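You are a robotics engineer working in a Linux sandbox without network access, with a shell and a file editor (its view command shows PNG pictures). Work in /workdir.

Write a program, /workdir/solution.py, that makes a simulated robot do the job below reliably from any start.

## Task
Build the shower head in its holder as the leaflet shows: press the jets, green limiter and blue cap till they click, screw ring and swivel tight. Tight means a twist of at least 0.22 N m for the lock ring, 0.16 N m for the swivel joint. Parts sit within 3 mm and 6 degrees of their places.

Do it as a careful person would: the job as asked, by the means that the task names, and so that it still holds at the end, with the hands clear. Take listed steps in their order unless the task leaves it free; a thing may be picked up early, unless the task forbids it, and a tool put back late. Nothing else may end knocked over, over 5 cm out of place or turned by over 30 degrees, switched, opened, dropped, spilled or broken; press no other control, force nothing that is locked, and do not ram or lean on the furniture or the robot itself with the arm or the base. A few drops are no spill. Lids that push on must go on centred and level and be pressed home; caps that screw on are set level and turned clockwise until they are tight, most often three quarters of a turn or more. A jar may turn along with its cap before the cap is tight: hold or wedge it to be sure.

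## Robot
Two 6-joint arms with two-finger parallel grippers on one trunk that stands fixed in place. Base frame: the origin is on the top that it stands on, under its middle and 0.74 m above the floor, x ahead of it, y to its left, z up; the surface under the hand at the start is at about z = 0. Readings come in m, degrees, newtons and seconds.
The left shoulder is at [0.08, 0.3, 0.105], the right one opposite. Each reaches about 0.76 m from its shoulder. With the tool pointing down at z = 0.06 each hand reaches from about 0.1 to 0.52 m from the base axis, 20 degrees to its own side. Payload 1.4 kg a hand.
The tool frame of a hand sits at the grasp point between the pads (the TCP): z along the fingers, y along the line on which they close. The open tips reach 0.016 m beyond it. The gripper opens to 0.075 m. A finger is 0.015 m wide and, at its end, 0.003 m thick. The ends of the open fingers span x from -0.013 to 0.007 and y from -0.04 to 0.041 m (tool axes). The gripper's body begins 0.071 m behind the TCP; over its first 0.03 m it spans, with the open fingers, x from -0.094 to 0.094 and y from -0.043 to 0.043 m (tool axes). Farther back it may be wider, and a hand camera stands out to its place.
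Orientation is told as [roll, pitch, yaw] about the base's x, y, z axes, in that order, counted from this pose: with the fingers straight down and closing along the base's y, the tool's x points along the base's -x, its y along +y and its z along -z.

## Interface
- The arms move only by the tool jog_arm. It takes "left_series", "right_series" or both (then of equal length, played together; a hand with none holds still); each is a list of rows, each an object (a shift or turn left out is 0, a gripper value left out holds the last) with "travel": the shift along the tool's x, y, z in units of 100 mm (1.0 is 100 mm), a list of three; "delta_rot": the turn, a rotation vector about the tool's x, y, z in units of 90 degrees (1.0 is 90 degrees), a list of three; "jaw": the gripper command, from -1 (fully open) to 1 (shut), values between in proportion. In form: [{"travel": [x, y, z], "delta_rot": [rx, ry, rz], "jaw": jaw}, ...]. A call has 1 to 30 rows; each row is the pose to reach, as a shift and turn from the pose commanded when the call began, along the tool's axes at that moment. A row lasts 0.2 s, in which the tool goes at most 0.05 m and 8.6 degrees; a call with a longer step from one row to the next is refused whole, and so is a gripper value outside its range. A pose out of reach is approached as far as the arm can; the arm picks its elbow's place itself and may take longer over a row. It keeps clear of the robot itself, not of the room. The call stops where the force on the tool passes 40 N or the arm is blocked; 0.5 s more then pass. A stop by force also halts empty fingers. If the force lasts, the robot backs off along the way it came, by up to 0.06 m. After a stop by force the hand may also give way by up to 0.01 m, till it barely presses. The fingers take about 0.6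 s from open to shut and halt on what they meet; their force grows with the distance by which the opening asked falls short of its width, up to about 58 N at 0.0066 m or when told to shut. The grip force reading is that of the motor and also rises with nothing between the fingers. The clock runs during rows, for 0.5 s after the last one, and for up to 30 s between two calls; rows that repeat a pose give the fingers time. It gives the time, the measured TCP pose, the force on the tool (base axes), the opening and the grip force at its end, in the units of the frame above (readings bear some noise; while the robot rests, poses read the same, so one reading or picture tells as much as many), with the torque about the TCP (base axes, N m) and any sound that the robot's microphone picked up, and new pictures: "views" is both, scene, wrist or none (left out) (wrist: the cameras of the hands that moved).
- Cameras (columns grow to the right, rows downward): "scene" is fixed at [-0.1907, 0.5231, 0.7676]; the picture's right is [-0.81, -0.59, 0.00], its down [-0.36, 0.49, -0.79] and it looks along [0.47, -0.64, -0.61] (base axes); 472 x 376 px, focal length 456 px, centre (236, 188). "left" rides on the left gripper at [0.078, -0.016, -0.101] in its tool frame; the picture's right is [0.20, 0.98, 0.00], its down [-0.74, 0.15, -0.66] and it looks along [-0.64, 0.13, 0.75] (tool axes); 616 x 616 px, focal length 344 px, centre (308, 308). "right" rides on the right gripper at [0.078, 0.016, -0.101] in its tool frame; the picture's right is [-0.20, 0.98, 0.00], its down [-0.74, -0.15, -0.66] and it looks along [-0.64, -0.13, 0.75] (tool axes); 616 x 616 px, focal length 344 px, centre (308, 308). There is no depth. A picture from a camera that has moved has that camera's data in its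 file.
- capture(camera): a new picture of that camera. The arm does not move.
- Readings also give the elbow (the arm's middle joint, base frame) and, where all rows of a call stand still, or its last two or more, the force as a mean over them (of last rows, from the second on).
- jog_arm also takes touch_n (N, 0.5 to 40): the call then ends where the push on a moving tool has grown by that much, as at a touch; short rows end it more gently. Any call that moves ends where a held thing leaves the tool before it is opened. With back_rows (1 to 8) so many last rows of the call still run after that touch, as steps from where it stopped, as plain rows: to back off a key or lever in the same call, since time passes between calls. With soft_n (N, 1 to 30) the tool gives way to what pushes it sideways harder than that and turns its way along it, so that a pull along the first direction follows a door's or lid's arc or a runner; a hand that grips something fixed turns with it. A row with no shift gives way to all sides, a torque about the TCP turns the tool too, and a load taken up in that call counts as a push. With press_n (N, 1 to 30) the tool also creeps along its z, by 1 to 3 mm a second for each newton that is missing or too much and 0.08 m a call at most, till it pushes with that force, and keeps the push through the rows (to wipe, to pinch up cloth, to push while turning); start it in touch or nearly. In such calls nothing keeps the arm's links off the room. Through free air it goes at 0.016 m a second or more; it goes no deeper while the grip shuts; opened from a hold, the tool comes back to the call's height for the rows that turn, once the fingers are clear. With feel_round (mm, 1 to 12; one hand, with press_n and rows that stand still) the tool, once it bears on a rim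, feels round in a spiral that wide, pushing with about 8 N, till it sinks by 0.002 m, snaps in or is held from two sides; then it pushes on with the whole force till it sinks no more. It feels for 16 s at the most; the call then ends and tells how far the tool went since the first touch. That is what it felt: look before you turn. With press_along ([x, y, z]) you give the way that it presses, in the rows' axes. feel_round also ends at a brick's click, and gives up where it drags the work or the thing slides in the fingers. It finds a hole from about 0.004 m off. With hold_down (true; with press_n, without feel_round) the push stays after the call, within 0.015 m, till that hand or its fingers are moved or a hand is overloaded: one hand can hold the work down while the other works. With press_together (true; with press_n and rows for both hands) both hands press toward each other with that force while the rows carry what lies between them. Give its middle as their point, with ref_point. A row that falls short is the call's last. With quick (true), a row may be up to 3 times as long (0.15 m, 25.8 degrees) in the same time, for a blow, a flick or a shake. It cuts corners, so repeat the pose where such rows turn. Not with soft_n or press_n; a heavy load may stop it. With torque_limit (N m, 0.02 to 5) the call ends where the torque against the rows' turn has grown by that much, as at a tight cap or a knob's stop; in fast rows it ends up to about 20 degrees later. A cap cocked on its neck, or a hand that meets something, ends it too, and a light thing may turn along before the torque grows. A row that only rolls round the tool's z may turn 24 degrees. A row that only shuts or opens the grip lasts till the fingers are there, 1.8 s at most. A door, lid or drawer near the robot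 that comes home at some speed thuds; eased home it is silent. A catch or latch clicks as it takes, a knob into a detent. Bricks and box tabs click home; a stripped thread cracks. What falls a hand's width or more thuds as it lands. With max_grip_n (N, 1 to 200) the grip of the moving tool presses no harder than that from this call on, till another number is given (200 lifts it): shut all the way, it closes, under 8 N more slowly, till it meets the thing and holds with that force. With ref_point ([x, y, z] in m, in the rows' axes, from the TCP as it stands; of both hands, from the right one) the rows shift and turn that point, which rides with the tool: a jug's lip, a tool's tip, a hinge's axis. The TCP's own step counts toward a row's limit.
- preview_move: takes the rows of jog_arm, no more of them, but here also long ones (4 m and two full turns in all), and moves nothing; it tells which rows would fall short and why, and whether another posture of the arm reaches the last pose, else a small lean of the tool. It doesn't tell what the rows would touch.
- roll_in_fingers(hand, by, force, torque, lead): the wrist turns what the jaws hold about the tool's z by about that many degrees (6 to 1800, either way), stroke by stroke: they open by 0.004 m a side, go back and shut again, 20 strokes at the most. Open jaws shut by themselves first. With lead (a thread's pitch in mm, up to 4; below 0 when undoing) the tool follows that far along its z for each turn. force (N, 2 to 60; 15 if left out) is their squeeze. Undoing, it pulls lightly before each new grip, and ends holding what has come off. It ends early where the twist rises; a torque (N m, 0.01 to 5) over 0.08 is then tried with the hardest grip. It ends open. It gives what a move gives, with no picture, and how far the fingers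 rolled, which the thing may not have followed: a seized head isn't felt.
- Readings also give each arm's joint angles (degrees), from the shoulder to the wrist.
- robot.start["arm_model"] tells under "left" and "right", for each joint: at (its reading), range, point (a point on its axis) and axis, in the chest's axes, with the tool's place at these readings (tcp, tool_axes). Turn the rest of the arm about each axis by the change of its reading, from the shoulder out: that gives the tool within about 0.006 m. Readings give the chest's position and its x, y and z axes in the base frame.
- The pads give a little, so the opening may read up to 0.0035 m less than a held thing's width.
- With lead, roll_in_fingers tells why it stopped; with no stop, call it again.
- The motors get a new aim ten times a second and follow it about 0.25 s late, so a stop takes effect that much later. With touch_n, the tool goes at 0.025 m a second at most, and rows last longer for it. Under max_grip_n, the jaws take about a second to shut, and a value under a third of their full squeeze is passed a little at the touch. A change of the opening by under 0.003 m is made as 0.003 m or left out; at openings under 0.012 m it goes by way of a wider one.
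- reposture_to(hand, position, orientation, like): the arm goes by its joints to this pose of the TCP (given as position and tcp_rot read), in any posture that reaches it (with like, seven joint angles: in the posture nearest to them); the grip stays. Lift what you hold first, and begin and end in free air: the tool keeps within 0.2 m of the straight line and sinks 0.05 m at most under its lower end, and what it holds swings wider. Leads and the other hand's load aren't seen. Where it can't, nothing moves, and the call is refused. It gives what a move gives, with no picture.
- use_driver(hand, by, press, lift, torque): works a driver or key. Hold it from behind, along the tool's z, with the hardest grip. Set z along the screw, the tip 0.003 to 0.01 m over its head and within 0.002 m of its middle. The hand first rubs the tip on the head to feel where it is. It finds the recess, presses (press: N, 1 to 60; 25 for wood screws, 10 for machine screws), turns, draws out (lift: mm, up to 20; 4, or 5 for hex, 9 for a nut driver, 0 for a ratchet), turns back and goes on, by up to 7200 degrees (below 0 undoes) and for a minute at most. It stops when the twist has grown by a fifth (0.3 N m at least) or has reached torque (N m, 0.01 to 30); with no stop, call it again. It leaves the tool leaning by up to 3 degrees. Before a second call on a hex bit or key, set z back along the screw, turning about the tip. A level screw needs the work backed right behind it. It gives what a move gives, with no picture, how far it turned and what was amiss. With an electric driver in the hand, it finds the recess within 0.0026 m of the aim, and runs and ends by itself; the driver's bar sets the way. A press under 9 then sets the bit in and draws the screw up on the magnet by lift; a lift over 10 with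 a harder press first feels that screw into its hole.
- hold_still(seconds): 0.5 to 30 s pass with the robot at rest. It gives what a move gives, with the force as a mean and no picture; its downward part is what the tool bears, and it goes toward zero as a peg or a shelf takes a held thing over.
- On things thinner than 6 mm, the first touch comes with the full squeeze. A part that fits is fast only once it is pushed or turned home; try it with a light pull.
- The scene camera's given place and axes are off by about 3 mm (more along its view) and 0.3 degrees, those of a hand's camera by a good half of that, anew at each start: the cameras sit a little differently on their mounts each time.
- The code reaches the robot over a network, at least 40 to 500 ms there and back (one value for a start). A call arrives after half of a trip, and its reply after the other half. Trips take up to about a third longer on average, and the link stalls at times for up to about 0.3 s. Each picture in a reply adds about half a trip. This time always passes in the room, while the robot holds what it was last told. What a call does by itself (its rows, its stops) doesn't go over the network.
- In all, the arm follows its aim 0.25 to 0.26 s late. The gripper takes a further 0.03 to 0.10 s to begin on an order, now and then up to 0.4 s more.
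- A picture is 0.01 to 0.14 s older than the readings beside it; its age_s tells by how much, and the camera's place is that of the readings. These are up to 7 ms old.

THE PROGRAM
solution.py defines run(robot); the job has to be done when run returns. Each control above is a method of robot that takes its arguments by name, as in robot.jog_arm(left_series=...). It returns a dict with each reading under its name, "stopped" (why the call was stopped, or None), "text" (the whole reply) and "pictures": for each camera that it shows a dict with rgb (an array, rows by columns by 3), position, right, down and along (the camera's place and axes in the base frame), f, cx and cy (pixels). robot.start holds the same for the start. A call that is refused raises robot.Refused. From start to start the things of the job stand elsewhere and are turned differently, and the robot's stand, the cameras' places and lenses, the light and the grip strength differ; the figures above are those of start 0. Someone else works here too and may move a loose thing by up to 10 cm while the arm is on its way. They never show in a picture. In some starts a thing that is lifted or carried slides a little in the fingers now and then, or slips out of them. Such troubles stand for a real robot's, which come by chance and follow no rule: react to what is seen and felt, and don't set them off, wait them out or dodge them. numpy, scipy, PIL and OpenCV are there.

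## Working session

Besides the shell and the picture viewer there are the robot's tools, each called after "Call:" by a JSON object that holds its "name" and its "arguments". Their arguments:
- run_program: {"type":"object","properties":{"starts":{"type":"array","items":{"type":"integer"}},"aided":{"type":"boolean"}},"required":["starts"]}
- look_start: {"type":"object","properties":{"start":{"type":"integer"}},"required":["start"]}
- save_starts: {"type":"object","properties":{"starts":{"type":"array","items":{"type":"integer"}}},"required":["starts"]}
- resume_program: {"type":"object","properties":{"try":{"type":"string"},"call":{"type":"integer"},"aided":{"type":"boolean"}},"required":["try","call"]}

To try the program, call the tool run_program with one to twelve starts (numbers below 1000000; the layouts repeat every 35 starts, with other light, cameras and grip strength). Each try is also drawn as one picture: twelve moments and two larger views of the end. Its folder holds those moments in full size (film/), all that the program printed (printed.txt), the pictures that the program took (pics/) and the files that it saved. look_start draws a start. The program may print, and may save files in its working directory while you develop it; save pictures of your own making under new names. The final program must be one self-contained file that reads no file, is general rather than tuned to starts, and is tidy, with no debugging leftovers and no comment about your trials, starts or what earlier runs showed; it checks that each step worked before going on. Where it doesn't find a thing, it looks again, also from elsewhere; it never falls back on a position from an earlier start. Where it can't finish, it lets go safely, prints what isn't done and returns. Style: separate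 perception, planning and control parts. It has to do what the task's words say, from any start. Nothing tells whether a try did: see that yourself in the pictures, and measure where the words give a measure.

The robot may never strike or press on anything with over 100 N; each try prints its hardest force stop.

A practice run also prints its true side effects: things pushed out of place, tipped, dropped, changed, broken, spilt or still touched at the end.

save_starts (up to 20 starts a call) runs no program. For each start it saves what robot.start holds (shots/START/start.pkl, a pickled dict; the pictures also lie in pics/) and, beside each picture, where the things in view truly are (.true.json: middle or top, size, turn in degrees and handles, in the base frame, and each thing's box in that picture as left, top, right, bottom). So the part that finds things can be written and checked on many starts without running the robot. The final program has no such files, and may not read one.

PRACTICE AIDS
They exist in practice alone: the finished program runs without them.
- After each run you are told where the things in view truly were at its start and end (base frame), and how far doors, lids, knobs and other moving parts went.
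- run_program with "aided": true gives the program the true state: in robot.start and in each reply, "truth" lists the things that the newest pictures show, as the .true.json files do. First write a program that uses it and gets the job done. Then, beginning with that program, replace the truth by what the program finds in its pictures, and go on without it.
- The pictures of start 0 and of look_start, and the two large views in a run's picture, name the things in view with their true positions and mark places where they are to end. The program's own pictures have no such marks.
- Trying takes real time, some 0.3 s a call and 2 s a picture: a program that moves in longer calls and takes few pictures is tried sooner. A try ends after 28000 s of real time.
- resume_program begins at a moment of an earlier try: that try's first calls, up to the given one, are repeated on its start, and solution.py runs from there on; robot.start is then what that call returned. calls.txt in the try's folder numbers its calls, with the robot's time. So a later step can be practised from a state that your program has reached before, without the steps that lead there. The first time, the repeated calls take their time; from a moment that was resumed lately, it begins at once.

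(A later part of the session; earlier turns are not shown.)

```bash
cd /workdir; echo '{"range":[50,140],"spreader":1,"shell":1,"cap":1}' > dev/inject.json; cat dev/trace.py; cat src/a_geometry.py src/b_models.py
```

```text
"""dev-only tracing around the real program"""
exec(open('/workdir/dev/harness.py').read())
import builtins,traceback,functools
_log=open('log.txt','w')
def print(*a,**k): builtins.print(*a,**k,file=_log,flush=True)
class Rec:
    def __init__(s,robot,first=0):
        s._r=robot; s.start=robot.start; s.Refused=robot.Refused; s.n=first; s.truth=[]; s.f=open('calls.pkl','wb'); s.keep('start',{},robot.start)
    def keep(s,name,kw,r):
        d=dict(r); d['pictures']={c:{**p,'rgb':cv2.imencode('.png',p['rgb'],[cv2.IMWRITE_PNG_COMPRESSION,1])[1]} for c,p in (r.get('pictures') or {}).items()}
        pickle.dump((s.n,name,kw,d),s.f); s.f.flush(); s.last=r
        if r.get('pictures') and 'truth' in r: s.truth=r['truth']
        e=extra(r) if name in('jog_arm','reposture_to') else ''
        if e and e!='heard: snap' and 'torque grew' not in e: print(f'      #{s.n} !! {e[:230]}')
    def __getattr__(s,name):
        if name.startswith('__'): raise AttributeError(name)
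        def call(**kw):
            try: r=getattr(s._r,name)(**kw)
            except s.Refused as e:
                pickle.dump((s.n+.5,name,kw,{'refused':str(e),'pictures':{},'text':''}),s.f); print(f'      #{s.n} !! refused {name} {e}'); raise
            s.n+=1; s.keep(name,kw,r); return r
        return call
REC=None; JOB=None
def V(v,n=1): return '('+' '.join(f'{x:.{n}f}' for x in v)+')'
def after(cls,name,fn):
    old=getattr(cls,name)
    @functools.wraps(old)
    def new(self,*a,**k):
        t=time.process_time(); r=old(self,*a,**k); s=fn(self,r,*a,**k); t=time.process_time()-t
        if s: print(f'#{REC.n} {name} {s}'+(f' [{t:.0f}s]' if t>3 else ''))
        return r
    setattr(cls,name,new)
def tr(kind,place,r=.03):
    T=[t for t in REC.truth if KIND.get(t['name']) is kind and length(np.array(t['centre'][:2])-place[:2])<r]
    return ' '.join(f"T{V(carry(inverse(JOB.scene.holder),np.array(t['centre']))*1e3,0)}/{t.get('tilt')}" for t in T[:2])
def hp(p): return V(carry(inverse(JOB.scene.holder),p)*1e3,0)
def held_s(h): return f'{V(h[:3,3]*1e3)} ax{V(h[:2,2]*57.3)}'
QUAL=[]
_locate=locate
def locate(*a,**k): m=_locate(*a,**k); QUAL.append(m); return m
def q(i=-1): return f'q{QUAL[i].quality:.2f}/{QUAL[i].count}'
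after(Scene,'settle',lambda s,r,*a:f'holder {V(s.holder[:2,3]*1e3,0)} {bearing(s.holder[:,0]):.1f} leaflet {hp(s.leaflet[:3,3])}')
after(Hand,'get_bearings',lambda s,r:f'{s.side} views {len(s.calibration.views)} off {V(np.degrees(s.calibration.values[:6]))} loose {len(s.scene.loose)}')
after(Job,'search',lambda s,r,f,a,n:(f'{bool(r)} '+' '.join(f'{t.kind.name[:3]}{hp(t.place)}{t.merit:.0f}{"P"*t.propped}' for t in s.scene.loose if n==10 or t.kind in s.scene.upset)) if n!=14 else None)
after(Job,'plan',lambda s,r,st,*a:r[0] and f'{st.kind.name} {hp(r[0].thing.place)}{'P'*r[0].thing.propped} {tr(st.kind,r[0].thing.place,.02)} tilt0 {tilt_of(r[0].thing.pose):.0f} by {r[0].arm.side} tilt {r[0].hold.tilt:.0f} w {r[0].hold.width*1e3:.0f} ease {r[0].ease:.1f} '+('direct' if r[1] is None else f'relay to {tilt_of(r[1]):.0f}'))
after(Planner,'haul',lambda s,r,t:r and f'{t.kind.name} {hp(t.place)} by {r.arm.side} lean {180-tilt_of(r.tool):.0f} ease {r.ease:.0f} way {hp(t.place+r.way)}')
after(Hand,'drag',lambda s,r,h:' '.join(f'{t.kind.name[:3]}{hp(t.place)}{t.merit:.0f}/{tilt_of(t.pose):.0f} {tr(t.kind,t.place,.15)}' for t in s.scene.of_kind(h.thing.kind)))
after(Hand,'hover_over',lambda s,r,g:'REPLAN' if r[0] is None else None)
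after(Hand,'close_on',lambda s,r,*a:f'{held_s(s.load.pose)} {q()} w {s.width}')
def _wl(old):
    def new(s,p):
        h=s.load.pose; old(s,p); d=inverse(h)@s.load.pose
        print(f'#{REC.n}   load {held_s(s.load.pose)} d{V((s.load.pose-h)[:3,3]*1e3)} {angle_between(d[:3,2],UP):.1f}deg {q(-4)} {max(m.quality for m in QUAL[-3:]):.2f} w {s.width}')
    return new
Hand.watch_load=_wl(Hand.watch_load)
after(Hand,'put_down',lambda s,r,p:f'{hp(p[:3,3])} now '+' '.join(f'{t.kind.name[:3]}{hp(t.place)}{t.merit:.0f}/{tilt_of(t.pose):.0f} {tr(t.kind,t.place)}' for t in s.scene.loose if length(t.place-p[:3,3])<.06))
after(Fitting,'line_up',lambda s,r:f'yaw {wrapped(s.yaw-bearing(s.mark[:3,3]-s.hand.linkage.root)):.0f} stroke {s.entry.stroke} ease {s.entry.ease:.1f}')
PECKS=[]; FIT=[None]
def _enter(old):
    def new(s):
        PECKS.clear(); FIT[0]=s
        try: old(s)
        finally: FIT[0]=None; print(f'#{REC.n} enter',*PECKS)
    return new
Fitting.enter=_enter(Fitting.enter)
after(Arm,'glide_down',lambda s,r,*a:FIT[0] and PECKS.append(V((FIT[0].foot()-UP*FIT[0].step.mouth)*1e3)))
after(Fitting,'lower',lambda s,r:f'{V((s.foot()-UP*s.step.free)*1e3)}' if abs(s.foot()[2]-s.step.free)>.0012 else None)
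after(Fitting,'push',lambda s,r,f:f'{s.clicked()} F {s.hand.reply[s.hand.side+"_contact_force"]} {V((s.foot()-UP*s.step.home)*1e3)}')
TW=[]
_note=Arm.note
def _n(s,r): _note(s,r); TW.append(s.torque[2])
Arm.note=_n
def _turn(old):
    def new(s,*a):
        TW.clear(); r=old(s,*a); print(f'#{REC.n}   turn {r[0]:.0f} {r[1]} {V((s.foot()-UP*s.step.home)*1e3)} w {s.hand.width} T {V(TW,2)}'); return r
    return new
Fitting.turn=_turn(Fitting.turn)
after(Fitting,'in_place',lambda s,r:f'{s.step.kind.name} {r} fast {s.fast} h {(s.height-s.step.home)*1e3:.1f} {q()} {tr(s.step.kind,carry(s.mark,s.step.spot),.02)}')
after(Fitting,'sight_mark',lambda s,r,p:f'holder {q(-2)} guide {q()} mark {V(carry(inverse(s.scene.holder),s.mark[:3,3])*1e3)} plate {V(s.scene.plate[:2,3]*1e3)} {bearing(s.scene.plate[:,0]):.1f}')
after(Fitting,'come_down',lambda s,r,*a:f'tilt {180-tilt_of(s.held):.0f} stroke {s.entry.stroke} {q()} mark {V(carry(inverse(s.scene.holder),s.mark[:3,3])*1e3)}')
_run=run
def _init(old):
    def new(s,robot): global JOB; JOB=s; old(s,robot)
    return new
Job.__init__=_init(Job.__init__)
def run(robot):
    global REC
    REC=Rec(robot); t=time.process_time()
    try: _run(REC)
    except Exception: print(traceback.format_exc())
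    print(f'cpu {time.process_time()-t:.0f}')
# ---- fault injection (dev only)
INJ=json.load(open('/workdir/dev/inject.json')) if os.path.exists('/workdir/dev/inject.json') else None
if INJ:
    _rng=np.random.default_rng(int(time.time()*1e3)%2**31); _drops={}
    def _lu(old):
        def new(s):
            key=id(s.step); hand=s.hand
            if _drops.get(key,0)<INJ.get(s.step.kind.name,0):
                _drops[key]=_drops.get(key,0)+1
                entry=s.planner.entry(hand,s.step,hand.load.pose)
                if entry:
                    s.plan_on(hand.load.pose,entry); route=[hand.joints,*s.planner.route(hand,hand.joints_for(s.tool_pose(s.hover)))]
                    pts=[q_ for a,b in zip(route,route[1:]) for q_ in np.linspace(a,b,25)[1:]]
                    D=np.array([length(carry(inverse(s.scene.holder),(hand.calibration.pose(q_)@hand.load.pose)[:3,3])[:2]) for q_ in pts])
                    lo,hi=INJ['range']; want=_rng.uniform(lo,hi+s.step.kind.radius*1e3)/1e3; i=int(np.abs(D-want).argmin())
                    hand.follow([r for k,r in enumerate(route[1:]) if (k+1)*24<=i]+[pts[i]])
                    at=hp((hand.pose@hand.load.pose)[:3,3]); hand.grip(OPEN); REC.hold_still(seconds=1.5); REC.capture(camera='scene')
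                    T=[t for t in REC.truth if KIND.get(t['name']) is s.step.kind]
                    print(f"#{REC.n} DROP {s.step.kind.name} from {at} -> "+' '.join(f"{hp(np.array(t['centre']))}/{t.get('tilt')}" for t in T))
                    hand.grip(0)
            return old(s)
        return new
    Fitting.line_up=_lu(Fitting.line_up)
"""Builds the shower head in its holder, in the order that the leaflet shows.

The file has four parts: geometry and models, perception, planning, control.
Lengths are in metres, joint angles in degrees, poses are 4 x 4 matrices.
"""
import contextlib
import itertools
import math
import re
from collections import namedtuple

import cv2
import numpy as np
from scipy.spatial import ConvexHull

MM = 1e-3
X, Y, UP = np.eye(3)


class Trouble(Exception):
    """A step did not work out."""


class Blocked(Trouble):
    """An arm didn't get to where it was sent."""


class Missing(Trouble):
    """A part is no longer where it was."""

    def __init__(self, thing, how):
        super().__init__(f"the {thing.kind.name} {how}")
        self.thing = thing


# =============================================================================
# Geometry
# =============================================================================

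def length(vector):
    return float(np.linalg.norm(vector))


def unit(vector):
    return np.asarray(vector, float) / max(length(vector), 1e-12)


def angle_between(one, other):
    return math.degrees(math.acos(np.clip(unit(one) @ unit(other), -1, 1)))


def bearing(vector):
    return math.degrees(math.atan2(vector[1], vector[0]))


def wrapped(degrees, period=360.0):
    return (degrees + period / 2) % period - period / 2


def frame(turn=np.eye(3), place=(0, 0, 0)):
    pose = np.eye(4)
    pose[:3, :3], pose[:3, 3] = turn, place
    return pose


def shift(vector):
    return frame(place=vector)


def about(axis, degrees, through=(0, 0, 0)):
    """The turn about a line."""
    turn = cv2.Rodrigues(unit(axis) * math.radians(degrees))[0]
    return frame(turn, through - turn @ through)


def stance(place, yaw):
    return shift(place) @ about(UP, yaw)


def inverse(pose):
    return frame(pose[:3, :3].T, -pose[:3, :3].T @ pose[:3, 3])


def carry(pose, points):
    return np.asarray(points) @ pose[:3, :3].T + pose[:3, 3]


def tilt_of(pose):
    return angle_between(pose[:3, 2], UP)


def twist(six):
    """The pose given by a shift and a rotation vector."""
    return frame(cv2.Rodrigues(np.array(six[3:], float))[0], six[:3])


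def untwist(pose):
    return np.r_[pose[:3, 3], cv2.Rodrigues(pose[:3, :3])[0].ravel()]


def turning(one, other, through=(0, 0, 0)):
    """The shortest turn that takes one direction into the other."""
    axis = np.cross(one, other)
    return about(axis if length(axis) > 1e-9 else X, angle_between(one, other), through)


def between(one, other, share):
    return one @ twist(untwist(inverse(one) @ other) * share)


POINTING_DOWN = frame(np.diag([-1.0, 1.0, -1.0]))


def hand_turn(yaw, lean):
    """Fingers down, then leant forward about the line on which they close."""
    return about(UP, yaw) @ about(Y, -lean) @ POINTING_DOWN


def pose_from_reading(position, angles):
    roll, pitch, yaw = angles
    return shift(position) @ about(UP, yaw) @ about(Y, pitch) @ about(X, roll) @ POINTING_DOWN


def reading_from_pose(pose):
    turn = (pose @ POINTING_DOWN)[:3, :3]
    angles = math.atan2(turn[2, 1], turn[2, 2]), -math.asin(np.clip(turn[2, 0], -1, 1)), bearing(turn[:, 0])
    return pose[:3, 3].tolist(), [math.degrees(angles[0]), math.degrees(angles[1]), angles[2]]


class Linkage:
    """The ideal six-joint arm that the robot's readings stand for."""

    LOW = np.array([-120.0, -88, 2, -88, 2, -118])
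    HIGH = np.array([120.0, 118, 175, 88, 178, 118])
    SHOULDER, UPPER, FORE, CRANK, WRIST, HAND, ASIDE = 0.02, 0.264, 0.2523, 13.76, 0.0764, 0.1639, 0.044
    LEAST_BEND = 17

    def __init__(self, side):
        self.side, self.sign = side, 1 if side == "right" else -1
        self.root = np.array([0.06, -0.3 * self.sign, 0.105])

    def chain(self, joints):
        """A point on each joint's axis, the axes, and the tool's pose."""
        swing, upper, fore, wrist, tilt, roll = np.radians(joints)
        out = np.array([math.cos(swing), self.sign * math.sin(swing), 0])
        across = np.array([-out[1], out[0], 0])

        def along(angle):
            return out * math.sin(angle) + UP * math.cos(angle)

        pitch = upper + fore + wrist
        shoulder = self.root + self.SHOULDER * out
        elbow = shoulder + self.UPPER * along(upper)
        knuckle = elbow + self.FORE * along(upper + fore - math.radians(self.CRANK))
        centre = knuckle + self.WRIST * along(pitch)
        hinge = along(pitch + math.pi / 2)
        tilt, roll = self.sign * (tilt - math.pi / 2), self.sign * roll
        z = along(pitch) * math.cos(tilt) - across * math.sin(tilt)
        side = across * math.cos(tilt) + along(pitch) * math.sin(tilt)
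        x = hinge * math.cos(roll) + side * math.sin(roll)
        y = side * math.cos(roll) - hinge * math.sin(roll)
        points = np.array([self.root, shoulder, elbow, knuckle, centre, centre])
        axes = np.array([self.sign * UP, across, across, across, self.sign * hinge, self.sign * z])
        return points, axes, frame(np.array([x, y, z]).T, centre + self.HAND * z + self.ASIDE * x)

    def pose(self, joints):
        return self.chain(joints)[2]

    def wrist_reach(self, joints):
        """How far out from the stand's axis the wrist is."""
        slopes = np.sin(np.radians(np.cumsum(joints[1:4]) - (0, self.CRANK, 0)))
        return self.SHOULDER + slopes @ (self.UPPER, self.FORE, self.WRIST)

    def jacobian(self, joints, point):
        """How a point of the hand shifts and turns for a radian of each joint."""
        points, axes, _ = self.chain(joints)
        return np.hstack([np.cross(axes, point - points), axes]).T

    def solve(self, pose):
        """The joints for a tool pose, or None if it is too far. A straight arm shakes, so the elbow stays bent."""
        x, y, z = pose[:3, :3].T
        centre = pose[:3, 3] - self.HAND * z - self.ASIDE * x - self.root
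        swing = math.atan2(centre[1], centre[0])
        out = np.array([math.cos(swing), math.sin(swing), 0])
        tilt = math.asin(min(1, max(-1, z[0] * out[1] - z[1] * out[0])))
        pitch = math.atan2(z @ out, z[2]) % math.tau
        hinge = out * math.cos(pitch) - UP * math.sin(pitch)
        roll = math.atan2(-(y @ hinge), x @ hinge)
        far = centre @ out - self.SHOULDER - self.WRIST * math.sin(pitch)
        high = centre[2] - self.WRIST * math.cos(pitch)
        cosine = (far ** 2 + high ** 2 - self.UPPER ** 2 - self.FORE ** 2) / (2 * self.UPPER * self.FORE)
        if not -1 < cosine < 1.1:
            return None
        bend = math.acos(min(cosine, math.cos(math.radians(self.LEAST_BEND))))
        upper = math.atan2(far, high) - math.atan2(self.FORE * math.sin(bend), self.UPPER + self.FORE * math.cos(bend))
        fore = bend + math.radians(self.CRANK)
        return np.degrees([self.sign * swing, upper, fore, pitch - upper - fore,
                           math.pi / 2 + self.sign * tilt, self.sign * roll])

    def room(self, joints):
        """Degrees to the nearest joint limit or to the stretched elbow."""
        if joints is None:
            return -math.inf
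        bend = joints[2] - self.CRANK - self.LEAST_BEND
        return min((joints - self.LOW).min(), (self.HIGH - joints).min(), max(bend - 3, 0) / 4)
# =============================================================================
# Models: the shapes of the holder, the parts and the fingers (given in mm)
# =============================================================================

# Points on edges, each with the edge's direction and the way out of the surface.
# contrast: +1 if the outside is brighter, -1 if darker, 0 if it can be either.
# rim: the point counts only where it lies on the body's outline.
Edges = namedtuple("Edges", "points tangents outwards contrast rim")


def edges_at(points, tangents, outwards, contrast, rim):
    count = len(points)
    return Edges(points * MM, np.broadcast_to(tangents, (count, 3)), np.broadcast_to(outwards, (count, 3)),
                 np.full(count, contrast), np.full(count, rim))


def joined(edge_sets):
    return Edges(*map(np.concatenate, zip(*edge_sets)))


def spokes(angles):
    return np.c_[np.cos(angles), np.sin(angles), np.zeros(len(angles))]


def circle(radius, height, centre=(0, 0), contrast=0, rim=False):
    count = 8 * round(1 + radius / 4)
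    out = spokes((np.arange(count) + 0.5) * math.tau / count)
    return edges_at(out * radius + (*centre, height), np.cross(UP, out), out, contrast, rim)


def line(start, end, outward, contrast=0, rim=False, count=24):
    start, way = np.array(start, float), np.subtract(end, start)
    shares = np.linspace(0.07, 0.93, count)[:, None]
    return edges_at(start + shares * way, unit(way), np.array(outward, float), contrast, rim)


def corners(half_x, half_y, height):
    return np.array([(half_x, half_y, height), (-half_x, half_y, height),
                     (-half_x, -half_y, height), (half_x, -half_y, height)], float)


def rectangle(half_x, half_y, height, contrast=0, rim=False):
    ends = corners(half_x, half_y, height)
    return joined(line(a, b, np.cross(unit(b - a), UP), contrast, rim) for a, b in zip(ends, np.roll(ends, -1, 0)))


def convex(*points):
    """The half-spaces (normals, limits) of the convex solid around some sets of points."""
    planes = np.unique(ConvexHull(np.vstack(points)).equations.round(7), axis=0)
    return planes[:, :3], -planes[:, 3] * MM


def cone(low, high, sides=24):
    """The solid between two polygons, each given as (distance to its sides, height).
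    A flat one gets upright sides too, which keep it from growing wide with a margin."""
    out = spokes((np.arange(sides) + 0.5) * math.tau / sides) / math.cos(math.pi / sides)
    solids = [convex(out * low[0] + UP * low[1], out * high[0] + UP * high[1])]
    if abs(high[0] - low[0]) > high[1] - low[1]:
        widest = max(low[0], high[0])
        solids.append(cone((widest, low[1]), (widest, high[1]), sides))
    return tuple(map(np.concatenate, zip(*solids)))


def block(half_x, half_y, bottom, top, centre=(0, 0)):
    return convex(corners(half_x, half_y, bottom) + (*centre, 0), corners(half_x, half_y, top) + (*centre, 0))


def crossings(solids, points, ways, margin=0.0):
    """For each solid, the shares of their ways at which the points enter it and leave it."""
    for normals, limits in solids:
        slack, rate = limits + margin - points @ normals.T, ways @ normals.T
        share = slack / np.where(np.abs(rate) < 1e-12, 1e-12, rate)
        yield np.where(rate < 0, share, -np.inf).max(1), np.where(rate >= 0, share, np.inf).min(1)


def blocked(solids, eye, points, margin=0.0):
    """Whether one of the solids lies on the way from the eye to each point."""
    hidden = np.zeros(len(points), bool)
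    for enters, leaves in crossings(solids, points, eye - points, margin):
        hidden |= enters.clip(0) < leaves.clip(max=1)
    return hidden


class Body:
    """A shape as a camera sees it: fixed edges, a turned profile, and solids that hide things."""

    def __init__(self, edges=(), solids=(), profile=()):
        self.profile = np.array(profile, float).reshape(-1, 2)
        self.flanks = [(a, b) for a, b in zip(self.profile, self.profile[1:]) if b[1] > a[1]]
        self.edges = joined([*edges, *(circle(r, z, rim=True) for r, z in self.profile)])
        self.solids = [*solids, *(cone(a * (0.99, 1), b * (0.99, 1)) for a, b in self.flanks)]

    def outline(self, eye):
        """The edges with the limbs of the round flanks, seen from a point in the body's frame."""
        found = [self.edges]
        for low, high in self.flanks:
            slope = (high[0] - low[0]) / (high[1] - low[1])
            cosine = (low[0] + slope * (eye[2] / MM - low[1])) / max(length(eye[:2]) / MM, 1e-6)
            count = round((high[1] - low[1]) / 1.6)
            if abs(cosine) < 0.98 and count > 1:
                for out in spokes(math.atan2(eye[1], eye[0]) + math.acos(cosine) * np.array([1, -1])):
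                    found.append(line(out * low[0] + UP * low[1], out * high[0] + UP * high[1], out, 0, True, count))
        return joined(found)


BASE_EDGES = [rectangle(73.7, 89.7, 10.5, 1, rim=True), *(circle(4, 13.4, at[:2], -1) for at in corners(55, 82, 0))]
PLATE_EDGES = [rectangle(60, 60, 20, -1), circle(13.85, 20), *(circle(9.76, 20, at[:2], 1) for at in corners(34, 34, 0))]
STEM_EDGES = [circle(6.3, 94), circle(9.15, 94)]
STEM_PROFILE = [(13.7, 20), (13.7, 33.6), (9.9, 33.6), (9.9, 93)]
HOLDER_SOLIDS = [block(73.7, 89.7, 0, 10.5), block(60, 60, 10.5, 20), block(72, 40, 10.5, 17), block(40, 72, 10.5, 17)]

HOLDER = Body(BASE_EDGES + PLATE_EDGES + STEM_EDGES, HOLDER_SOLIDS, STEM_PROFILE)
PLATE = Body(PLATE_EDGES + STEM_EDGES, HOLDER_SOLIDS, STEM_PROFILE)
STEM = Body(STEM_EDGES, HOLDER_SOLIDS, STEM_PROFILE)
STEM_HULL = [cone((13.7, 20), (13.7, 33.6), 8), cone((10, 33.6), (10, 94), 12)]

# The holder is bolted to the bench, and its x points to the leaflet and the wall behind that.
BENCH_LOW, BENCH_HIGH = np.array([-0.44, -0.67]), np.array([0.38, 0.66])
WALLS = [block(100, 1500, 0, 1500, (500, 0)), block(1500, 100, 0, 1500, (0, -780))]


def leaflet_body():
    """The sheet on its wedge; it faces along -x."""
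    low, high, half = np.array([-96, 0, 5]), np.array([52, 0, 261]), 210 * Y
    slant = unit(high - low)
    edges = [line(low - half, low + half, -slant, -1, count=40), line(high - half, high + half, slant, -1, count=40),
             line(low - half, high - half, -Y, -1), line(low + half, high + half, Y, -1)]
    sheet = [low - half, low + half, high - half, high + half]
    return Body(edges, [convex(sheet, corners(96, 209.5, 0), corners(1, 209.5, 259) + 56 * X)])


LEAFLET = leaflet_body()


def finger_point(side, width, finger, x, out, z):
    """A point of a finger (+1 or -1), counted outward from its inner face, in the tool's frame."""
    return np.array([x, finger * (1 if side == "right" else -1) * (width / MM / 2 + out), z])


FINGER_LINES = {
    1: [((6.2, 2.6, 16.7), (6.05, 7.4, -9.5), 1), ((6.05, 7.7, -11.3), (5.6, 24.9, -51.4), 1),
        ((-7.4, -0.35, 11.9), (-44, 2.1, -27.4), -1), ((-6, 0.1, 14.2), (5.1, 0.1, 14.7), -1)],
    -1: [((5.6, 2.7, 16.45), (5.8, 6.9, -8.3), 1), ((5.9, 6.4, -8.9), (6.3, 21.9, -47.2), 1),
         ((-7.2, -0.45, 14.3), (-44, 1.5, -27.7), -1), ((-6, 0.05, 16), (5.1, 0.1, 16.2), -1)]}
FINGER_PIECES = [
    [(6, 0, 16.3), (-6, 0, 16.3), (6, 2.8, 16.3), (6, 7.4, -10), (6, 0, -10), (-29, 0, -10)],
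    [(6, 7.4, -10), (6, 0, -10), (-29, 0, -10), (6, 26, -52), (6, 26, -69), (6, 0, -69), (-84, 2, -69)]]


def fingers_body(side, width):
    return Body([line(finger_point(side, width, finger, *start), finger_point(side, width, finger, *end),
                      finger_point(side, 0, finger, 0, out, 0), 1, count=8 + round(abs(end[2] - start[2]) / 3))
                 for finger, lines in FINGER_LINES.items() for start, end, out in lines])


def shell_body():
    eaves, neck = corners(60, 60, 15.5), corners(12.5, 12.5, 37)
    ridges = [line(low, high, unit(np.cross(low, UP))) for low, high in zip(eaves, neck)]
    return Body([circle(10.65, 47.8), circle(18.7, 47.8), rectangle(60, 60, 15.5), rectangle(60, 60, 0, rim=True), *ridges],
                [block(59.8, 59.8, 0, 15.5), cone((59.8, 15.5), (12.3, 37), 4)], [(18.9, 35), (18.9, 47.3)])


class Kind:
    """A sort of part. Its frame is at the middle of its foot.

    grip: the radius of the band by which it is put in, and the least height of the fingertips.
    waist: the radius and the height of a band by which it can be taken from below.
    tilts: how far its axis is from upright as it usually rests, and as it may rest after a fall.
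    reversible: its ends look alike, so which one is up shows only when it is put in.
    """

    def __init__(self, name, colour, body, grip, waist=None, tilts=((0,), ()), hull=None, chrome=False,
                 bored=False, reversible=False):
        self.name, self.colour, self.body = name, colour, body
        self.chrome, self.bored, self.reversible = chrome, bored, reversible
        self.grip_width, self.tip_height, self.waist = 2 * grip[0] * MM, grip[1] * MM, waist
        self.cloud = body.edges.points[ConvexHull(body.edges.points).vertices]
        self.height, self.radius = self.cloud[:, 2].max(), np.hypot(*self.cloud[:, :2].T).max()
        self.middle = UP * self.height / 2
        self.hull = hull or [cone((self.radius / MM, 0), (self.radius / MM, self.height / MM), 12)]
        self.usual_rests = [self.resting(tilt) for tilt in tilts[0]]
        self.rests = self.usual_rests + [self.resting(tilt) for tilt in tilts[1]]
        self.releases = [self.resting(tilt_of(rest) + lean) for rest in self.rests[:2] for lean in (0, 16)]
        self.square = not len(body.profile) or self.radius > 1.2 * body.profile[:, 0].max() * MM
        self.attitudes = [about(UP, yaw) @ self.resting(tilt, spin)
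                          for tilt in range(0, 91 if reversible or not waist else 181, 15)
                          for yaw in np.linspace(0, 360, 2 + round(23 * math.sin(math.radians(tilt))))[1:]
                          for spin in (range(0, 90, 15) if self.square else (0,))]

    def resting(self, tilt, spin=0):
        """Its pose on the bench with its middle over the origin and its top tipped toward x."""
        tipped = about(Y, tilt) @ about(UP, spin) @ shift(-self.middle)
        return shift(-UP * carry(tipped, self.cloud)[:, 2].min()) @ tipped

    def settled(self, pose):
        """The pose that it takes, on an end or on its side, when it is released in this one."""
        rest, middle = min(self.rests[:2] + self.rests[-1:], key=lambda rest: abs(tilt_of(rest) - tilt_of(pose))), carry(pose, self.middle)
        axis = carry(about(UP, bearing(pose[:, 2])), rest[:3, 2])
        return shift(UP * (carry(rest, self.middle) - middle)[2]) @ turning(pose[:3, 2], axis, middle) @ pose


JET_BODY = Body(profile=[(8.9, 0), (9.5, 0.7), (9.5, 7), (13.1, 7), (13.5, 7.4), (13.5, 8.6), (13.1, 9), (11, 9),
                         (11, 19), (10.2, 19.8)])
SPREADER_BODY = Body([circle(10.7, 14, contrast=1), circle(16, 14), circle(16, 3.3)],
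                     profile=[(40, 0), (40, 2.8), (16, 3.3), (16, 14)])
SHELL_BODY = shell_body()
RING_BODY = Body([circle(10.7, 0), circle(10.7, 12)],
                 profile=[(17.7, 0), (18.2, 0.7), (18.2, 11.3), (17.7, 12)])
LIMITER_BODY = Body([circle(2.75, 16, contrast=1)],
                    profile=[(5.4, 0), (6, 0.8), (6, 6.7), (8.7, 6.7), (8.7, 15), (7.7, 16)])
SWIVEL_BODY = Body([circle(11, 0), circle(8.1, 54), circle(15.6, 0), circle(14.4, 54)],
                   profile=[(16, 0.4), (16, 23.7), (14, 24), (13, 28), (12.4, 32.5), (9.5, 38), (9.5, 40),
                            (14.9, 40.5), (14.9, 53.5)])
FILTER_BODY = Body([circle(5.35, 0), circle(5.35, 21)], profile=[(7, 0), (7.7, 1), (7.7, 20), (7, 21)])
CAP_BODY = Body([circle(15.5, 0)], profile=[(17.9, 0), (18, 17), (17.6, 17.7)])

JET = Kind("jet", "teal", JET_BODY, (11, 12.7), (13.5, 7), ((0,), (104, 58, 180)))
SPREADER = Kind("spreader", "pale", SPREADER_BODY, (16, 5.5),
                hull=[cone((40, 0), (40, 3), 12), cone((16, 3), (16, 14), 12)], bored=True)
SHELL = Kind("shell", "pale", SHELL_BODY, (19, 38),
             hull=[*SHELL_BODY.solids[:2], cone((19, 35), (19, 47.8), 12)], chrome=True, bored=True)
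RING = Kind("lock ring", "brass", RING_BODY, (18, 4.5), (18, 1.5), ((0,), (90, 180)), bored=True, reversible=True)
LIMITER = Kind("limiter", "green", LIMITER_BODY, (8.7, 9.3), (8.7, 8), ((0,), (90, 65, 180)))
SWIVEL = Kind("swivel", "pale", SWIVEL_BODY, (15, 39.5), (16, 12), ((0, 92), (180,)), chrome=True)
FILTER = Kind("filter", "orange", FILTER_BODY, (7.7, 13), (7.7, 8), ((0,), (90, 180)), reversible=True)
CAP = Kind("cap", "blue", CAP_BODY, (18, 6), (18, 7), ((0,), (90, 180)), reversible=True)
KINDS = [JET, SPREADER, SHELL, RING, LIMITER, SWIVEL, FILTER, CAP]


# The steps of the leaflet. Heights are those of the part's foot over the bench: at mouth it meets the rim
# that it has to pass, it drops freely down to free, and it is fast at home. guide is what it is lined up with.
# fixing is "rest", "snap" or "screw"; twist is what a screwed part must bear, in N m.
Step = namedtuple("Step", "kind spot mouth free home fixing twist guide")


def leaflet_step(kind, mouth, free, home, fixing, twist=0.0, guide=(STEM, 0), spot=(0, 0, 0)):
    return Step(kind, np.array(spot) * MM, mouth * MM, free * MM, home * MM, fixing, twist,
                (guide[0], shift(UP * guide[1] * MM)))


STEPS = [*(leaflet_step(JET, 20, 14, 13, "snap", guide=(PLATE, 0), spot=spot) for spot in corners(34, 34, 0)),
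         leaflet_step(SPREADER, 94, 33.6, 33.6, "rest"),
         leaflet_step(SHELL, 59, 20.3, 20.3, "rest"),
         leaflet_step(RING, 94, 73.5, 68, "screw", 0.22),
         leaflet_step(LIMITER, 94, 89, 88, "snap"),
         leaflet_step(SWIVEL, 104, 89, 84, "screw", 0.16, guide=(LIMITER_BODY, 88)),
         leaflet_step(FILTER, 138, 126.5, 126.5, "rest", guide=(SWIVEL_BODY, 84)),
         leaflet_step(CAP, 138, 134.3, 133.3, "snap", guide=(SWIVEL_BODY, 84))]
PITCH = 2 * MM
```

Call:
{"name": "run_program", "arguments": {"starts": [6,9,13], "aided": true}}

```text
start 6: the program ran to its end; ended at 1531 s after 602 calls; force stops 0; side effects: none; picture: runs/052_start6/film.png
truly, at the start (base frame, m): water spreader middle [0.319, 0.165, 0.007], turned 153.0 degrees; back shell middle [0.432, -0.339, 0.024], turned -97.0 degrees; grit filter middle [0.401, 0.081, 0.011], turned -84.0 degrees; jet insert middle [0.21, 0.133, 0.01], turned -22.0 degrees; jet insert middle [0.513, 0.093, 0.01], turned -75.0 degrees; jet insert middle [0.244, -0.089, 0.01], turned -153.0 degrees; jet insert middle [0.427, 0.252, 0.01], turned 0.0 degrees; lock ring middle [0.166, -0.074, 0.006], turned 104.0 degrees; flow limiter middle [0.266, -0.214, 0.008], turned 55.0 degrees; swivel joint middle [0.176, -0.216, 0.016], turned -104.0 degrees; dust cap middle [0.243, 0.268, 0.009], turned -65.0 degrees; shower face plate middle [0.36, -0.108, 0.053], turned -90.0 degrees; leaflet middle [0.633, -0.192, 0.133], turned -86.0 degrees
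truly, at the end (base frame, m): water spreader middle [0.374, -0.254, 0.007], turned -20.0 degrees; back shell middle [0.342, -0.418, 0.024], turned -160.0 degrees; grit filter middle [0.401, 0.081, 0.011], turned -84.0 degrees; jet insert middle [0.215, -0.106, 0.017], turned 75.0 degrees; jet insert middle [0.265, -0.151, 0.026], turned -32.0 degrees; jet insert middle [0.259, -0.055, 0.025], turned -122.0 degrees; jet insert middle [0.309, -0.1, 0.033], turned -92.0 degrees; lock ring middle [0.166, -0.074, 0.006], turned 104.0 degrees; flow limiter middle [0.266, -0.214, 0.008], turned 55.0 degrees; swivel joint middle [0.176, -0.216, 0.016], turned -104.0 degrees; dust cap middle [0.243, 0.268, 0.009], turned -65.0 degrees

start 9: the program ran to its end; ended at 1124 s after 219 calls; force stops 0; side effects: none; picture: runs/052_start9/film.png
truly, at the start (base frame, m): water spreader middle [0.181, 0.064, 0.007], turned -19.0 degrees; back shell middle [0.324, -0.237, 0.024], turned -90.0 degrees; grit filter middle [0.421, -0.04, 0.011], turned 95.0 degrees; jet insert middle [0.186, -0.095, 0.01], turned 75.0 degrees; jet insert middle [0.453, 0.188, 0.01], turned 153.0 degrees; jet insert middle [0.381, 0.287, 0.01], turned -89.0 degrees; jet insert middle [0.42, -0.167, 0.01], turned -15.0 degrees; lock ring middle [0.388, 0.143, 0.006], turned -130.0 degrees; flow limiter middle [0.222, -0.2, 0.008], turned 119.0 degrees; swivel joint middle [0.366, -0.385, 0.016], turned 111.0 degrees; dust cap middle [0.285, 0.129, 0.009], turned 116.0 degrees; leaflet middle [0.574, -0.127, 0.133], turned -92.0 degrees; shower face plate middle [0.31, -0.058, 0.053], turned -90.0 degrees
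truly, at the end (base frame, m): water spreader middle [0.309, -0.059, 0.041], turned -144.0 degrees; back shell middle [0.365, -0.088, 0.066], turned -77.0 degrees; grit filter middle [0.421, -0.04, 0.011], turned 95.0 degrees; jet insert middle [0.276, -0.025, 0.023], turned 104.0 degrees; jet insert middle [0.344, -0.093, 0.023], turned 136.0 degrees; jet insert middle [0.344, -0.025, 0.023], turned -29.0 degrees; jet insert middle [0.276, -0.093, 0.023], turned 11.0 degrees; lock ring middle [0.388, 0.143, 0.006], turned -130.0 degrees; flow limiter middle [0.222, -0.2, 0.008], turned 119.0 degrees; swivel joint middle [0.366, -0.385, 0.016], turned 111.0 degrees; dust cap middle [0.285, 0.129, 0.009], turned 116.0 degrees

start 13: the program ran to its end; ended at 1058 s after 469 calls; force stops 0; side effects: none; picture: runs/052_start13/film.png
truly, at the start (base frame, m): water spreader middle [0.479, 0.082, 0.007], turned 137.0 degrees; back shell middle [0.367, -0.385, 0.024], turned 101.0 degrees; grit filter middle [0.43, -0.189, 0.011], turned -114.0 degrees; jet insert middle [0.308, 0.078, 0.01], turned -138.0 degrees; jet insert middle [0.128, -0.123, 0.01], turned -173.0 degrees; jet insert middle [0.372, -0.076, 0.01], turned -57.0 degrees; jet insert middle [0.163, -0.183, 0.01], turned 99.0 degrees; lock ring middle [0.21, -0.355, 0.006], turned -170.0 degrees; swivel joint middle [0.16, -0.256, 0.016], turned -59.0 degrees; dust cap middle [0.225, 0.168, 0.009], turned 93.0 degrees; shower face plate middle [0.31, -0.208, 0.053], turned -90.0 degrees; leaflet middle [0.578, -0.211, 0.133], turned -87.0 degrees
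truly, at the end (base frame, m): water spreader middle [0.31, -0.208, 0.041], turned -22.0 degrees; back shell middle [0.415, -0.394, 0.024], turned 107.0 degrees; grit filter middle [0.309, -0.208, 0.137], turned -83.0 degrees; jet insert middle [0.343, -0.243, 0.023], turned 53.0 degrees; jet insert middle [0.275, -0.242, 0.023], turned 174.0 degrees; jet insert middle [0.276, -0.174, 0.023], turned 163.0 degrees; lock ring middle [0.31, -0.208, 0.074], turned -54.0 degrees; swivel joint middle [0.31, -0.208, 0.111], turned 114.0 degrees; dust cap middle [0.31, -0.208, 0.142], turned 34.0 degrees
```

```bash
cd /workdir; for s in 6 9 13; do echo "=== $s"; grep -n -A60 "DROP spreader" runs/052_start$s/log.txt | cut -c1-220 | head -75; done
```

```text
=== 6
62:#141 DROP spreader from (-76 110 124) -> (-73 110 15)/11
63-Trying again: the spreader slipped out of the fingers.
64-#144 sight_mark holder q0.80/172 guide q0.75/54 mark (-0.2 0.4 0.1) plate (0.1 -0.1) 0.1
65-#145 sight_mark holder q0.84/215 guide q0.77/54 mark (-0.2 -0.0 -0.2) plate (0.2 -0.1) 0.1
66-#146 sight_mark holder q0.84/207 guide q0.76/48 mark (0.2 0.1 0.3) plate (0.1 -0.1) 0.1
67-#146 in_place spreader False fast True h 0.0 q0.21/201  [3s]
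68-#146 search True spr(-73 115 13)30P
69-#146 plan spreader (-73 115 13)P T(-73 110 15)/11 tilt0 11 by right tilt 10 w 32 ease 40.3 direct
70-#152 close_on (2.3 0.0 21.7) ax(-10.3 -0.0) q0.76/183 w 0.0307
71-#153   load (2.3 0.3 21.2) ax(-10.4 -0.4) d(0.0 0.3 -0.4) 0.4deg q0.66/160 0.66 w 0.0307
72-#154   load (2.3 0.3 21.4) ax(-10.0 -0.6) d(-0.0 0.1 0.2) 0.4deg q0.73/160 0.73 w 0.0307
73-#154 sight_mark holder q0.88/178 guide q0.74/48 mark (0.2 -0.0 0.6) plate (0.0 -0.2) 0.1
74-#155   load (2.4 0.3 21.3) ax(-10.1 -0.8) d(0.1 -0.0 -0.1) 0.2deg q0.71/160 0.72 w 0.0307
75-#155 line_up yaw -3 stroke 0 ease 17.2
76-#157 enter (0.2 -0.6 -7.6)
77-#163 sight_mark holder q0.93/233 guide q0.81/54 mark (0.0 0.0 0.2) plate (-0.0 -0.1) 0.1
78-#163 in_place spreader True fast True h -0.3 q0.84/153 T(2 -4 41)/0
79-#163 plan shell (72 -230 24) T(74 -234 24)/0 tilt0 0 by right tilt 10 w 38 ease 42.0 direct
80-#169 close_on (7.3 0.0 54.1) ax(-9.9 -0.0) q0.66/248 w 0.0362
81-#170   load (6.9 0.0 53.7) ax(-9.9 0.3) d(-0.4 0.0 -0.4) 0.3deg q0.69/231 0.69 w 0.0362
82-#174 DROP shell from (46 -66 123) -> (38 -94 41)/18
83-Trying again: the shell slipped out of the fingers.
84-#177 sight_mark holder q0.63/116 guide q0.74/48 mark (-0.3 0.2 0.0) plate (-0.1 -0.0) 0.1
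85-#178 sight_mark holder q0.68/135 guide q0.78/48 mark (-0.3 0.0 0.2) plate (-0.0 0.0) 0.1
86-#179 sight_mark holder q0.70/164 guide q0.76/48 mark (-0.2 0.0 0.1) plate (-0.0 0.1) 0.1
87-#179 in_place shell False fast True h 0.0 q0.19/299  [16s]
88-#180 search True she(33 -93 47)11P [12s]
89-#180 plan shell (33 -93 47)P T(38 -94 41)/18 tilt0 16 by right tilt 10 w 38 ease 37.3 direct
90-#186 close_on (7.4 0.0 54.7) ax(-9.2 -0.0) q0.34/269 w 0.0354
91-#187   load (6.9 0.5 54.8) ax(-10.0 0.7) d(-0.5 0.5 0.2) 1.1deg q0.23/274 0.24 w 0.0345
92-#188   load (6.9 0.1 54.5) ax(-10.5 0.2) d(0.0 -0.4 -0.3) 0.7deg q0.27/274 0.27 w 0.0345
93-#188 sight_mark holder q0.97/66 guide q0.00/0 mark (0.2 0.2 0.2) plate (-0.0 0.1) 0.1
94-#189   load (7.0 0.1 54.3) ax(-10.6 0.3) d(0.1 -0.0 -0.2) 0.1deg q0.26/273 0.25 w 0.0345
95-#189 line_up yaw 147 stroke 0 ease 15.4
96-#192 enter (1.4 0.4 7.4) (-2.7 -0.4 -7.2)
97-Trying again: the shell sticks on its way down.
98-#199   load (7.0 0.1 54.3) ax(-10.6 0.3) d(0.0 0.0 0.0) 0.0deg q0.21/272 0.23 w 0.0342
99-#203 put_down (10 -250 0) now she(16 -251 24)119/0 T(18 -255 24)/0 [22s]
100-#203 plan shell (16 -251 24) T(18 -255 24)/0 tilt0 0 by right tilt 10 w 38 ease 42.3 direct
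101-#209 close_on (7.6 -0.0 53.9) ax(-9.8 0.0) q0.54/270 w 0.0368
102-#210   load (7.4 0.3 53.5) ax(-9.8 -0.1) d(-0.2 0.3 -0.4) 0.1deg q0.62/254 0.62 w 0.0368
103-#211   load (7.8 0.3 53.1) ax(-10.5 -0.1) d(0.4 0.0 -0.4) 0.8deg q0.78/253 0.78 w 0.0368
104-#211 sight_mark holder q0.44/70 guide q0.00/0 mark (-0.0 0.1 0.0) plate (-0.0 0.1) 0.1
105-#212   load (7.9 0.3 53.1) ax(-10.6 -0.1) d(0.0 -0.0 0.0) 0.1deg q0.77/253 0.77 w 0.0368
106-#212 line_up yaw 57 stroke 0 ease 18.8
107-#214 enter (0.4 -0.3 -6.7)
108-Trying again: the shell sticks on its way down.
109-#221   load (16.6 0.7 50.5) ax(-22.2 -0.5) d(8.8 0.4 -2.7) 12.1deg q0.16/245 0.17 w 0.0371
110-#225 put_down (-20 -310 0) now she(-18 -311 24)10/0 T(-16 -314 24)/0
111-#225 plan shell (-18 -311 24) T(-16 -314 24)/0 tilt0 0 by right tilt 10 w 38 ease 43.5 direct
112-#231 close_on (8.0 -0.0 53.7) ax(-9.8 0.0) q0.57/269 w 0.0368
113-#232   load (7.4 -0.0 52.8) ax(-9.5 0.3) d(-0.6 -0.0 -0.9) 0.5deg q0.64/254 0.62 w 0.0368
114-#233   load (10.4 0.1 52.0) ax(-13.6 0.2) d(3.0 0.1 -0.9) 4.2deg q0.54/254 0.73 w 0.0368
115-#233 sight_mark holder q0.65/61 guide q0.00/0 mark (0.7 0.2 0.2) plate (-0.0 0.1) 0.1
116-#234   load (10.4 0.1 52.0) ax(-13.6 0.2) d(-0.0 0.0 0.0) 0.0deg q0.78/251 0.78 w 0.0368
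117-#234 line_up yaw 57 stroke 0 ease 19.8
118-#236 enter (-0.2 -0.8 -8.5)
119-Trying again: the shell sticks on its way down.
120-#243   load (10.4 0.1 52.0) ax(-13.6 0.2) d(0.0 0.0 0.0) 0.0deg q0.18/247 0.18 w 0.0368
121-#247 put_down (-20 -310 0) now she(-17 -311 24)135/0 T(-15 -315 24)/0
122-#247 plan shell (-17 -311 24) T(-15 -315 24)/0 tilt0 0 by right tilt 10 w 38 ease 43.7 direct
=== 9
52:#110 DROP spreader from (-96 84 82) -> (-103 89 14)/10
53-Trying again: the spreader slipped out of the fingers.
54-#113 sight_mark holder q0.71/244 guide q0.65/88 mark (-0.5 -0.1 -0.6) plate (-0.1 -0.1) -0.1
55-#114 sight_mark holder q0.71/254 guide q0.61/76 mark (-0.2 0.4 -0.5) plate (-0.2 0.0) -0.1
56-#115 sight_mark holder q0.74/251 guide q0.61/66 mark (-0.4 0.2 -0.1) plate (-0.2 0.0) -0.1
57-#115 in_place spreader False fast True h 0.0 q0.15/170  [6s]
58-#115 search True spr(-106 89 13)23P spr(22 -164 39)2P
59-#115 plan spreader (-106 89 13)P T(-103 89 14)/10 tilt0 10 by right tilt 10 w 32 ease 39.3 direct
60-#122 close_on (2.5 0.0 22.8) ax(-9.6 -0.0) q0.68/183 w 0.0296
61-#123   load (2.4 0.2 22.2) ax(-9.5 -0.5) d(-0.1 0.2 -0.6) 0.5deg q0.66/165 0.66 w 0.0296
62-#124   load (2.5 0.3 21.9) ax(-9.5 -0.7) d(0.2 0.1 -0.2) 0.2deg q0.64/164 0.66 w 0.0296
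63-#124 sight_mark holder q0.84/178 guide q0.78/48 mark (0.1 -0.3 0.3) plate (-0.2 -0.1) -0.1
64-#125   load (2.5 0.3 21.9) ax(-9.4 -0.7) d(0.0 -0.0 0.0) 0.1deg q0.67/164 0.68 w 0.0296
65-#125 line_up yaw 5 stroke 0 ease 17.3
66-#127 enter (-1.1 0.8 -6.4)
67-#133 sight_mark holder q0.91/242 guide q0.82/48 mark (-0.0 -0.3 0.2) plate (-0.2 -0.2) -0.1
68-#133 in_place spreader True fast True h 0.0 q0.84/171 T(2 -1 41)/0
69-#135 plan shell (81 -190 23) T(84 -189 24)/0 tilt0 0 by right tilt 10 w 38 ease 42.8 direct
70-#141 close_on (6.7 0.0 54.2) ax(-10.2 -0.0) q0.62/272 w 0.0365
71-#142   load (5.8 0.2 53.0) ax(-9.9 -0.0) d(-0.9 0.2 -1.2) 0.3deg q0.67/255 0.67 w 0.0365
72-#146 DROP shell from (37 -41 143) -> (58 -30 66)/33
73-Trying again: the shell slipped out of the fingers.
74-#149 sight_mark holder q0.47/124 guide q0.13/48 mark (-0.2 -0.2 0.0) plate (-0.2 -0.2) -0.1
75-#150 sight_mark holder q0.48/124 guide q0.12/48 mark (-0.2 -0.2 0.0) plate (-0.2 -0.2) -0.1
76-#151 sight_mark holder q0.54/153 guide q0.12/48 mark (-0.2 -0.2 0.0) plate (-0.2 -0.2) -0.1
77-#151 in_place shell False fast True h 0.0 q0.13/279  [24s]
78-#151 search True she(67 -15 70)3P
79-#151 plan shell (67 -15 70)P T(58 -30 66)/33 tilt0 44 by right tilt 56 w 38 ease 22.5 relay to 0
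80-Trying again: the shell isn't where it was seen.
81-#154 search True she(44 -32 93)4P [11s]
82-Trying again: no shell lies where it can be taken.
83-Trying again: no shell lies where it can be taken.
84-Trying again: no shell lies where it can be taken.
85-Trying again: no shell lies where it can be taken.
86-Trying again: no shell lies where it can be taken.
87-Trying again: no shell lies where it can be taken.
88-#175 plan shell (76 -47 52)P  tilt0 30 by right tilt 44 w 38 ease 23.7 relay to 0
89-Trying again: the shell isn't where it was seen.
90-#180 search True she(49 -16 87)2P [21s]
91-Trying again: no shell lies where it can be taken.
92-Trying again: no shell lies where it can be taken.
93-Trying again: no shell lies where it can be taken.
94-Trying again: no shell lies where it can be taken.
95-Trying again: no shell lies where it can be taken.
96-Trying again: no shell lies where it can be taken.
97-Trying again: no shell lies where it can be taken.
98-Trying again: no shell lies where it can be taken.
99-Trying again: no shell lies where it can be taken.
100-Trying again: no shell lies where it can be taken.
101-Trying again: no shell lies where it can be taken.
102-Giving up: no shell lies where it can be taken. Not done: shell, lock ring, limiter, swivel, filter, cap.
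103-cpu 1050
=== 13
57:#128 DROP spreader from (-11 67 131) -> (-10 109 17)/15
58-Trying again: the spreader slipped out of the fingers.
59-#131 sight_mark holder q0.79/201 guide q0.64/48 mark (0.1 -0.1 0.1) plate (-0.2 -0.3) -0.3
60-#132 sight_mark holder q0.80/209 guide q0.65/48 mark (0.0 -0.3 -0.1) plate (-0.2 -0.3) -0.3
61-#133 sight_mark holder q0.82/213 guide q0.67/48 mark (0.1 -0.3 0.1) plate (-0.2 -0.4) -0.3
62-#133 in_place spreader False fast True h 0.0 q0.21/204  [5s]
63-#133 search True spr(-12 106 16)13P
64-#133 plan spreader (-12 106 16)P T(-10 109 17)/15 tilt0 15 by right tilt 10 w 32 ease 41.9 direct
65-#139 close_on (2.9 0.0 21.7) ax(-10.1 -0.0) q0.70/184 w 0.0307
66-#140   load (3.2 0.1 21.3) ax(-10.2 -0.2) d(0.3 0.1 -0.4) 0.3deg q0.54/166 0.53 w 0.0307
67-#141   load (3.2 0.2 21.5) ax(-10.0 -0.1) d(-0.0 0.0 0.1) 0.2deg q0.68/166 0.68 w 0.0307
68-#141 sight_mark holder q0.81/172 guide q0.61/48 mark (0.0 -0.4 0.2) plate (-0.1 -0.3) -0.3
69-#142   load (3.3 0.2 21.2) ax(-10.3 -0.1) d(0.2 0.0 -0.2) 0.2deg q0.71/166 0.70 w 0.0307
70-#142 line_up yaw -1 stroke 0 ease 18.1
71-#144 enter (-0.1 -0.3 -6.6)
72-#150 sight_mark holder q0.87/241 guide q0.74/54 mark (0.1 -0.4 -0.2) plate (-0.1 -0.2) -0.3
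73-#150 in_place spreader True fast True h 0.1 q0.80/164 T(4 5 41)/0
74-#150 plan shell (57 -176 24) T(66 -171 24)/0 tilt0 0 by right tilt 10 w 38 ease 44.4 direct
75-#156 close_on (8.0 0.0 54.4) ax(-9.6 -0.0) q0.51/269 w 0.037
76-#157   load (7.5 -0.0 53.5) ax(-9.6 0.2) d(-0.5 -0.0 -0.9) 0.2deg q0.59/254 0.59 w 0.037
77-#161 DROP shell from (57 -171 48) -> (63 -164 24)/0
78-Trying again: the shell slipped out of the fingers.
79-#164 sight_mark holder q0.91/48 guide q0.00/0 mark (-0.1 -0.2 0.0) plate (-0.1 -0.2) -0.3
80-#164 in_place shell True fast True h 1.5 q0.55/76 
81-#164 plan lock ring (-100 -147 6) T(-92 -145 6)/0 tilt0 0 by right tilt 0 w 36 ease 51.3 direct
82-#172 close_on (0.6 0.0 20.4) ax(0.4 -0.0) q0.74/132 w 0.0341
83-#173   load (0.7 -0.0 20.5) ax(1.0 0.1) d(0.1 -0.0 0.1) 0.6deg q0.91/98 0.91 w 0.0341
84-#174   load (3.1 -0.0 20.8) ax(1.6 0.0) d(2.4 -0.0 0.3) 0.7deg q0.76/99 0.81 w 0.0323
85-#174 sight_mark holder q0.87/132 guide q0.90/48 mark (-0.5 -0.8 0.3) plate (-0.1 -0.1) -0.3
86-#175   load (3.2 0.1 20.7) ax(2.1 0.0) d(0.1 0.1 -0.1) 0.5deg q0.76/98 0.77 w 0.0323
87-#175 line_up yaw 39 stroke 120 ease 26.3
88-#177 enter (0.2 0.9 -8.1)
89-#179 lower (1.5 0.6 -1.3)
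90-#180   turn 120 False (0.8 0.6 3.4) w 0.0322 T (0.06)
91-#184 sight_mark holder q0.79/178 guide q0.67/48 mark (-0.3 0.7 0.3) plate (0.1 -0.2) -0.3
92-#184 in_place lock ring True fast False h 3.5 q0.83/111 T(5 5 79)/0
93-#185 sight_mark holder q0.83/135 guide q0.72/48 mark (0.3 0.2 0.2) plate (-0.0 -0.2) -0.3
94-#187 come_down tilt 0 stroke 120 q0.82/101 mark (0.4 0.6 0.5)
95-#189   turn 119 False (0.8 -1.0 1.5) w 0.0344 T (0.05)
96-#195   turn 120 False (1.1 -1.3 2.4) w 0.0325 T (0.04)
97-#201   turn 120 False (0.3 -1.1 2.1) w 0.0346 T (0.08)
98-#208   turn 120 False (-0.0 -1.1 0.8) w 0.0344 T (0.03)
99-#216   turn 119 False (1.0 -1.5 -0.0) w 0.0325 T (0.05)
100-#227   turn 120 False (0.7 -0.9 -1.9) w 0.0346 T (0.09)
101-#234   turn 120 False (0.5 -1.2 -1.5) w 0.0342 T (0.08)
102-#252   turn 122 True (-0.3 -0.8 -1.8) w 0.0324 T (-0.03 0.16 0.21 0.25 0.26 0.28 0.32 0.32 0.32 0.35 0.70)
103-#256 sight_mark holder q0.84/153 guide q0.66/48 mark (0.2 0.1 -0.2) plate (0.2 -0.2) -0.3
104-#256 in_place lock ring True fast True h -0.8 q0.90/50 T(5 5 74)/0
105-#256 plan limiter (-98 -321 8)  tilt0 0 by right tilt 10 w 17 ease 51.3 direct
106-#264 close_on (2.6 0.0 25.4) ax(-10.1 -0.0) q0.86/68 w 0.0161
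107-#265   load (2.1 -0.0 24.9) ax(-10.2 0.0) d(-0.5 -0.0 -0.5) 0.2deg q0.90/44 0.90 w 0.0161
108-#266   load (2.2 -0.0 24.8) ax(-10.2 0.0) d(0.1 -0.0 -0.1) 0.0deg q0.89/44 0.89 w 0.0161
109-#266 sight_mark holder q0.88/174 guide q0.76/58 mark (0.7 -0.4 -0.4) plate (0.3 -0.1) -0.3
110-#267   load (2.1 -0.0 24.9) ax(-10.2 -0.0) d(-0.1 0.0 0.1) 0.1deg q0.88/44 0.88 w 0.0161
111-#267 line_up yaw -1 stroke 0 ease 24.7
112-#269 enter (0.7 0.6 -5.1)
113-#273 push True F [2.0, -0.8, 17.3] (0.1 0.4 -1.4)
114-#277 sight_mark holder q0.92/99 guide q0.00/0 mark (0.6 0.0 0.0) plate (0.3 -0.1) -0.3
115-#277 in_place limiter True fast True h 0.2 q0.94/56 T(5 5 96)/0
116-#277 plan swivel (-149 -48 16)  tilt0 92 by right tilt 54 w 30 ease 23.6 relay to 0
117-#282 close_on (37.9 0.0 43.2) ax(-45.8 -0.0) q0.60/220 w 0.0292
```

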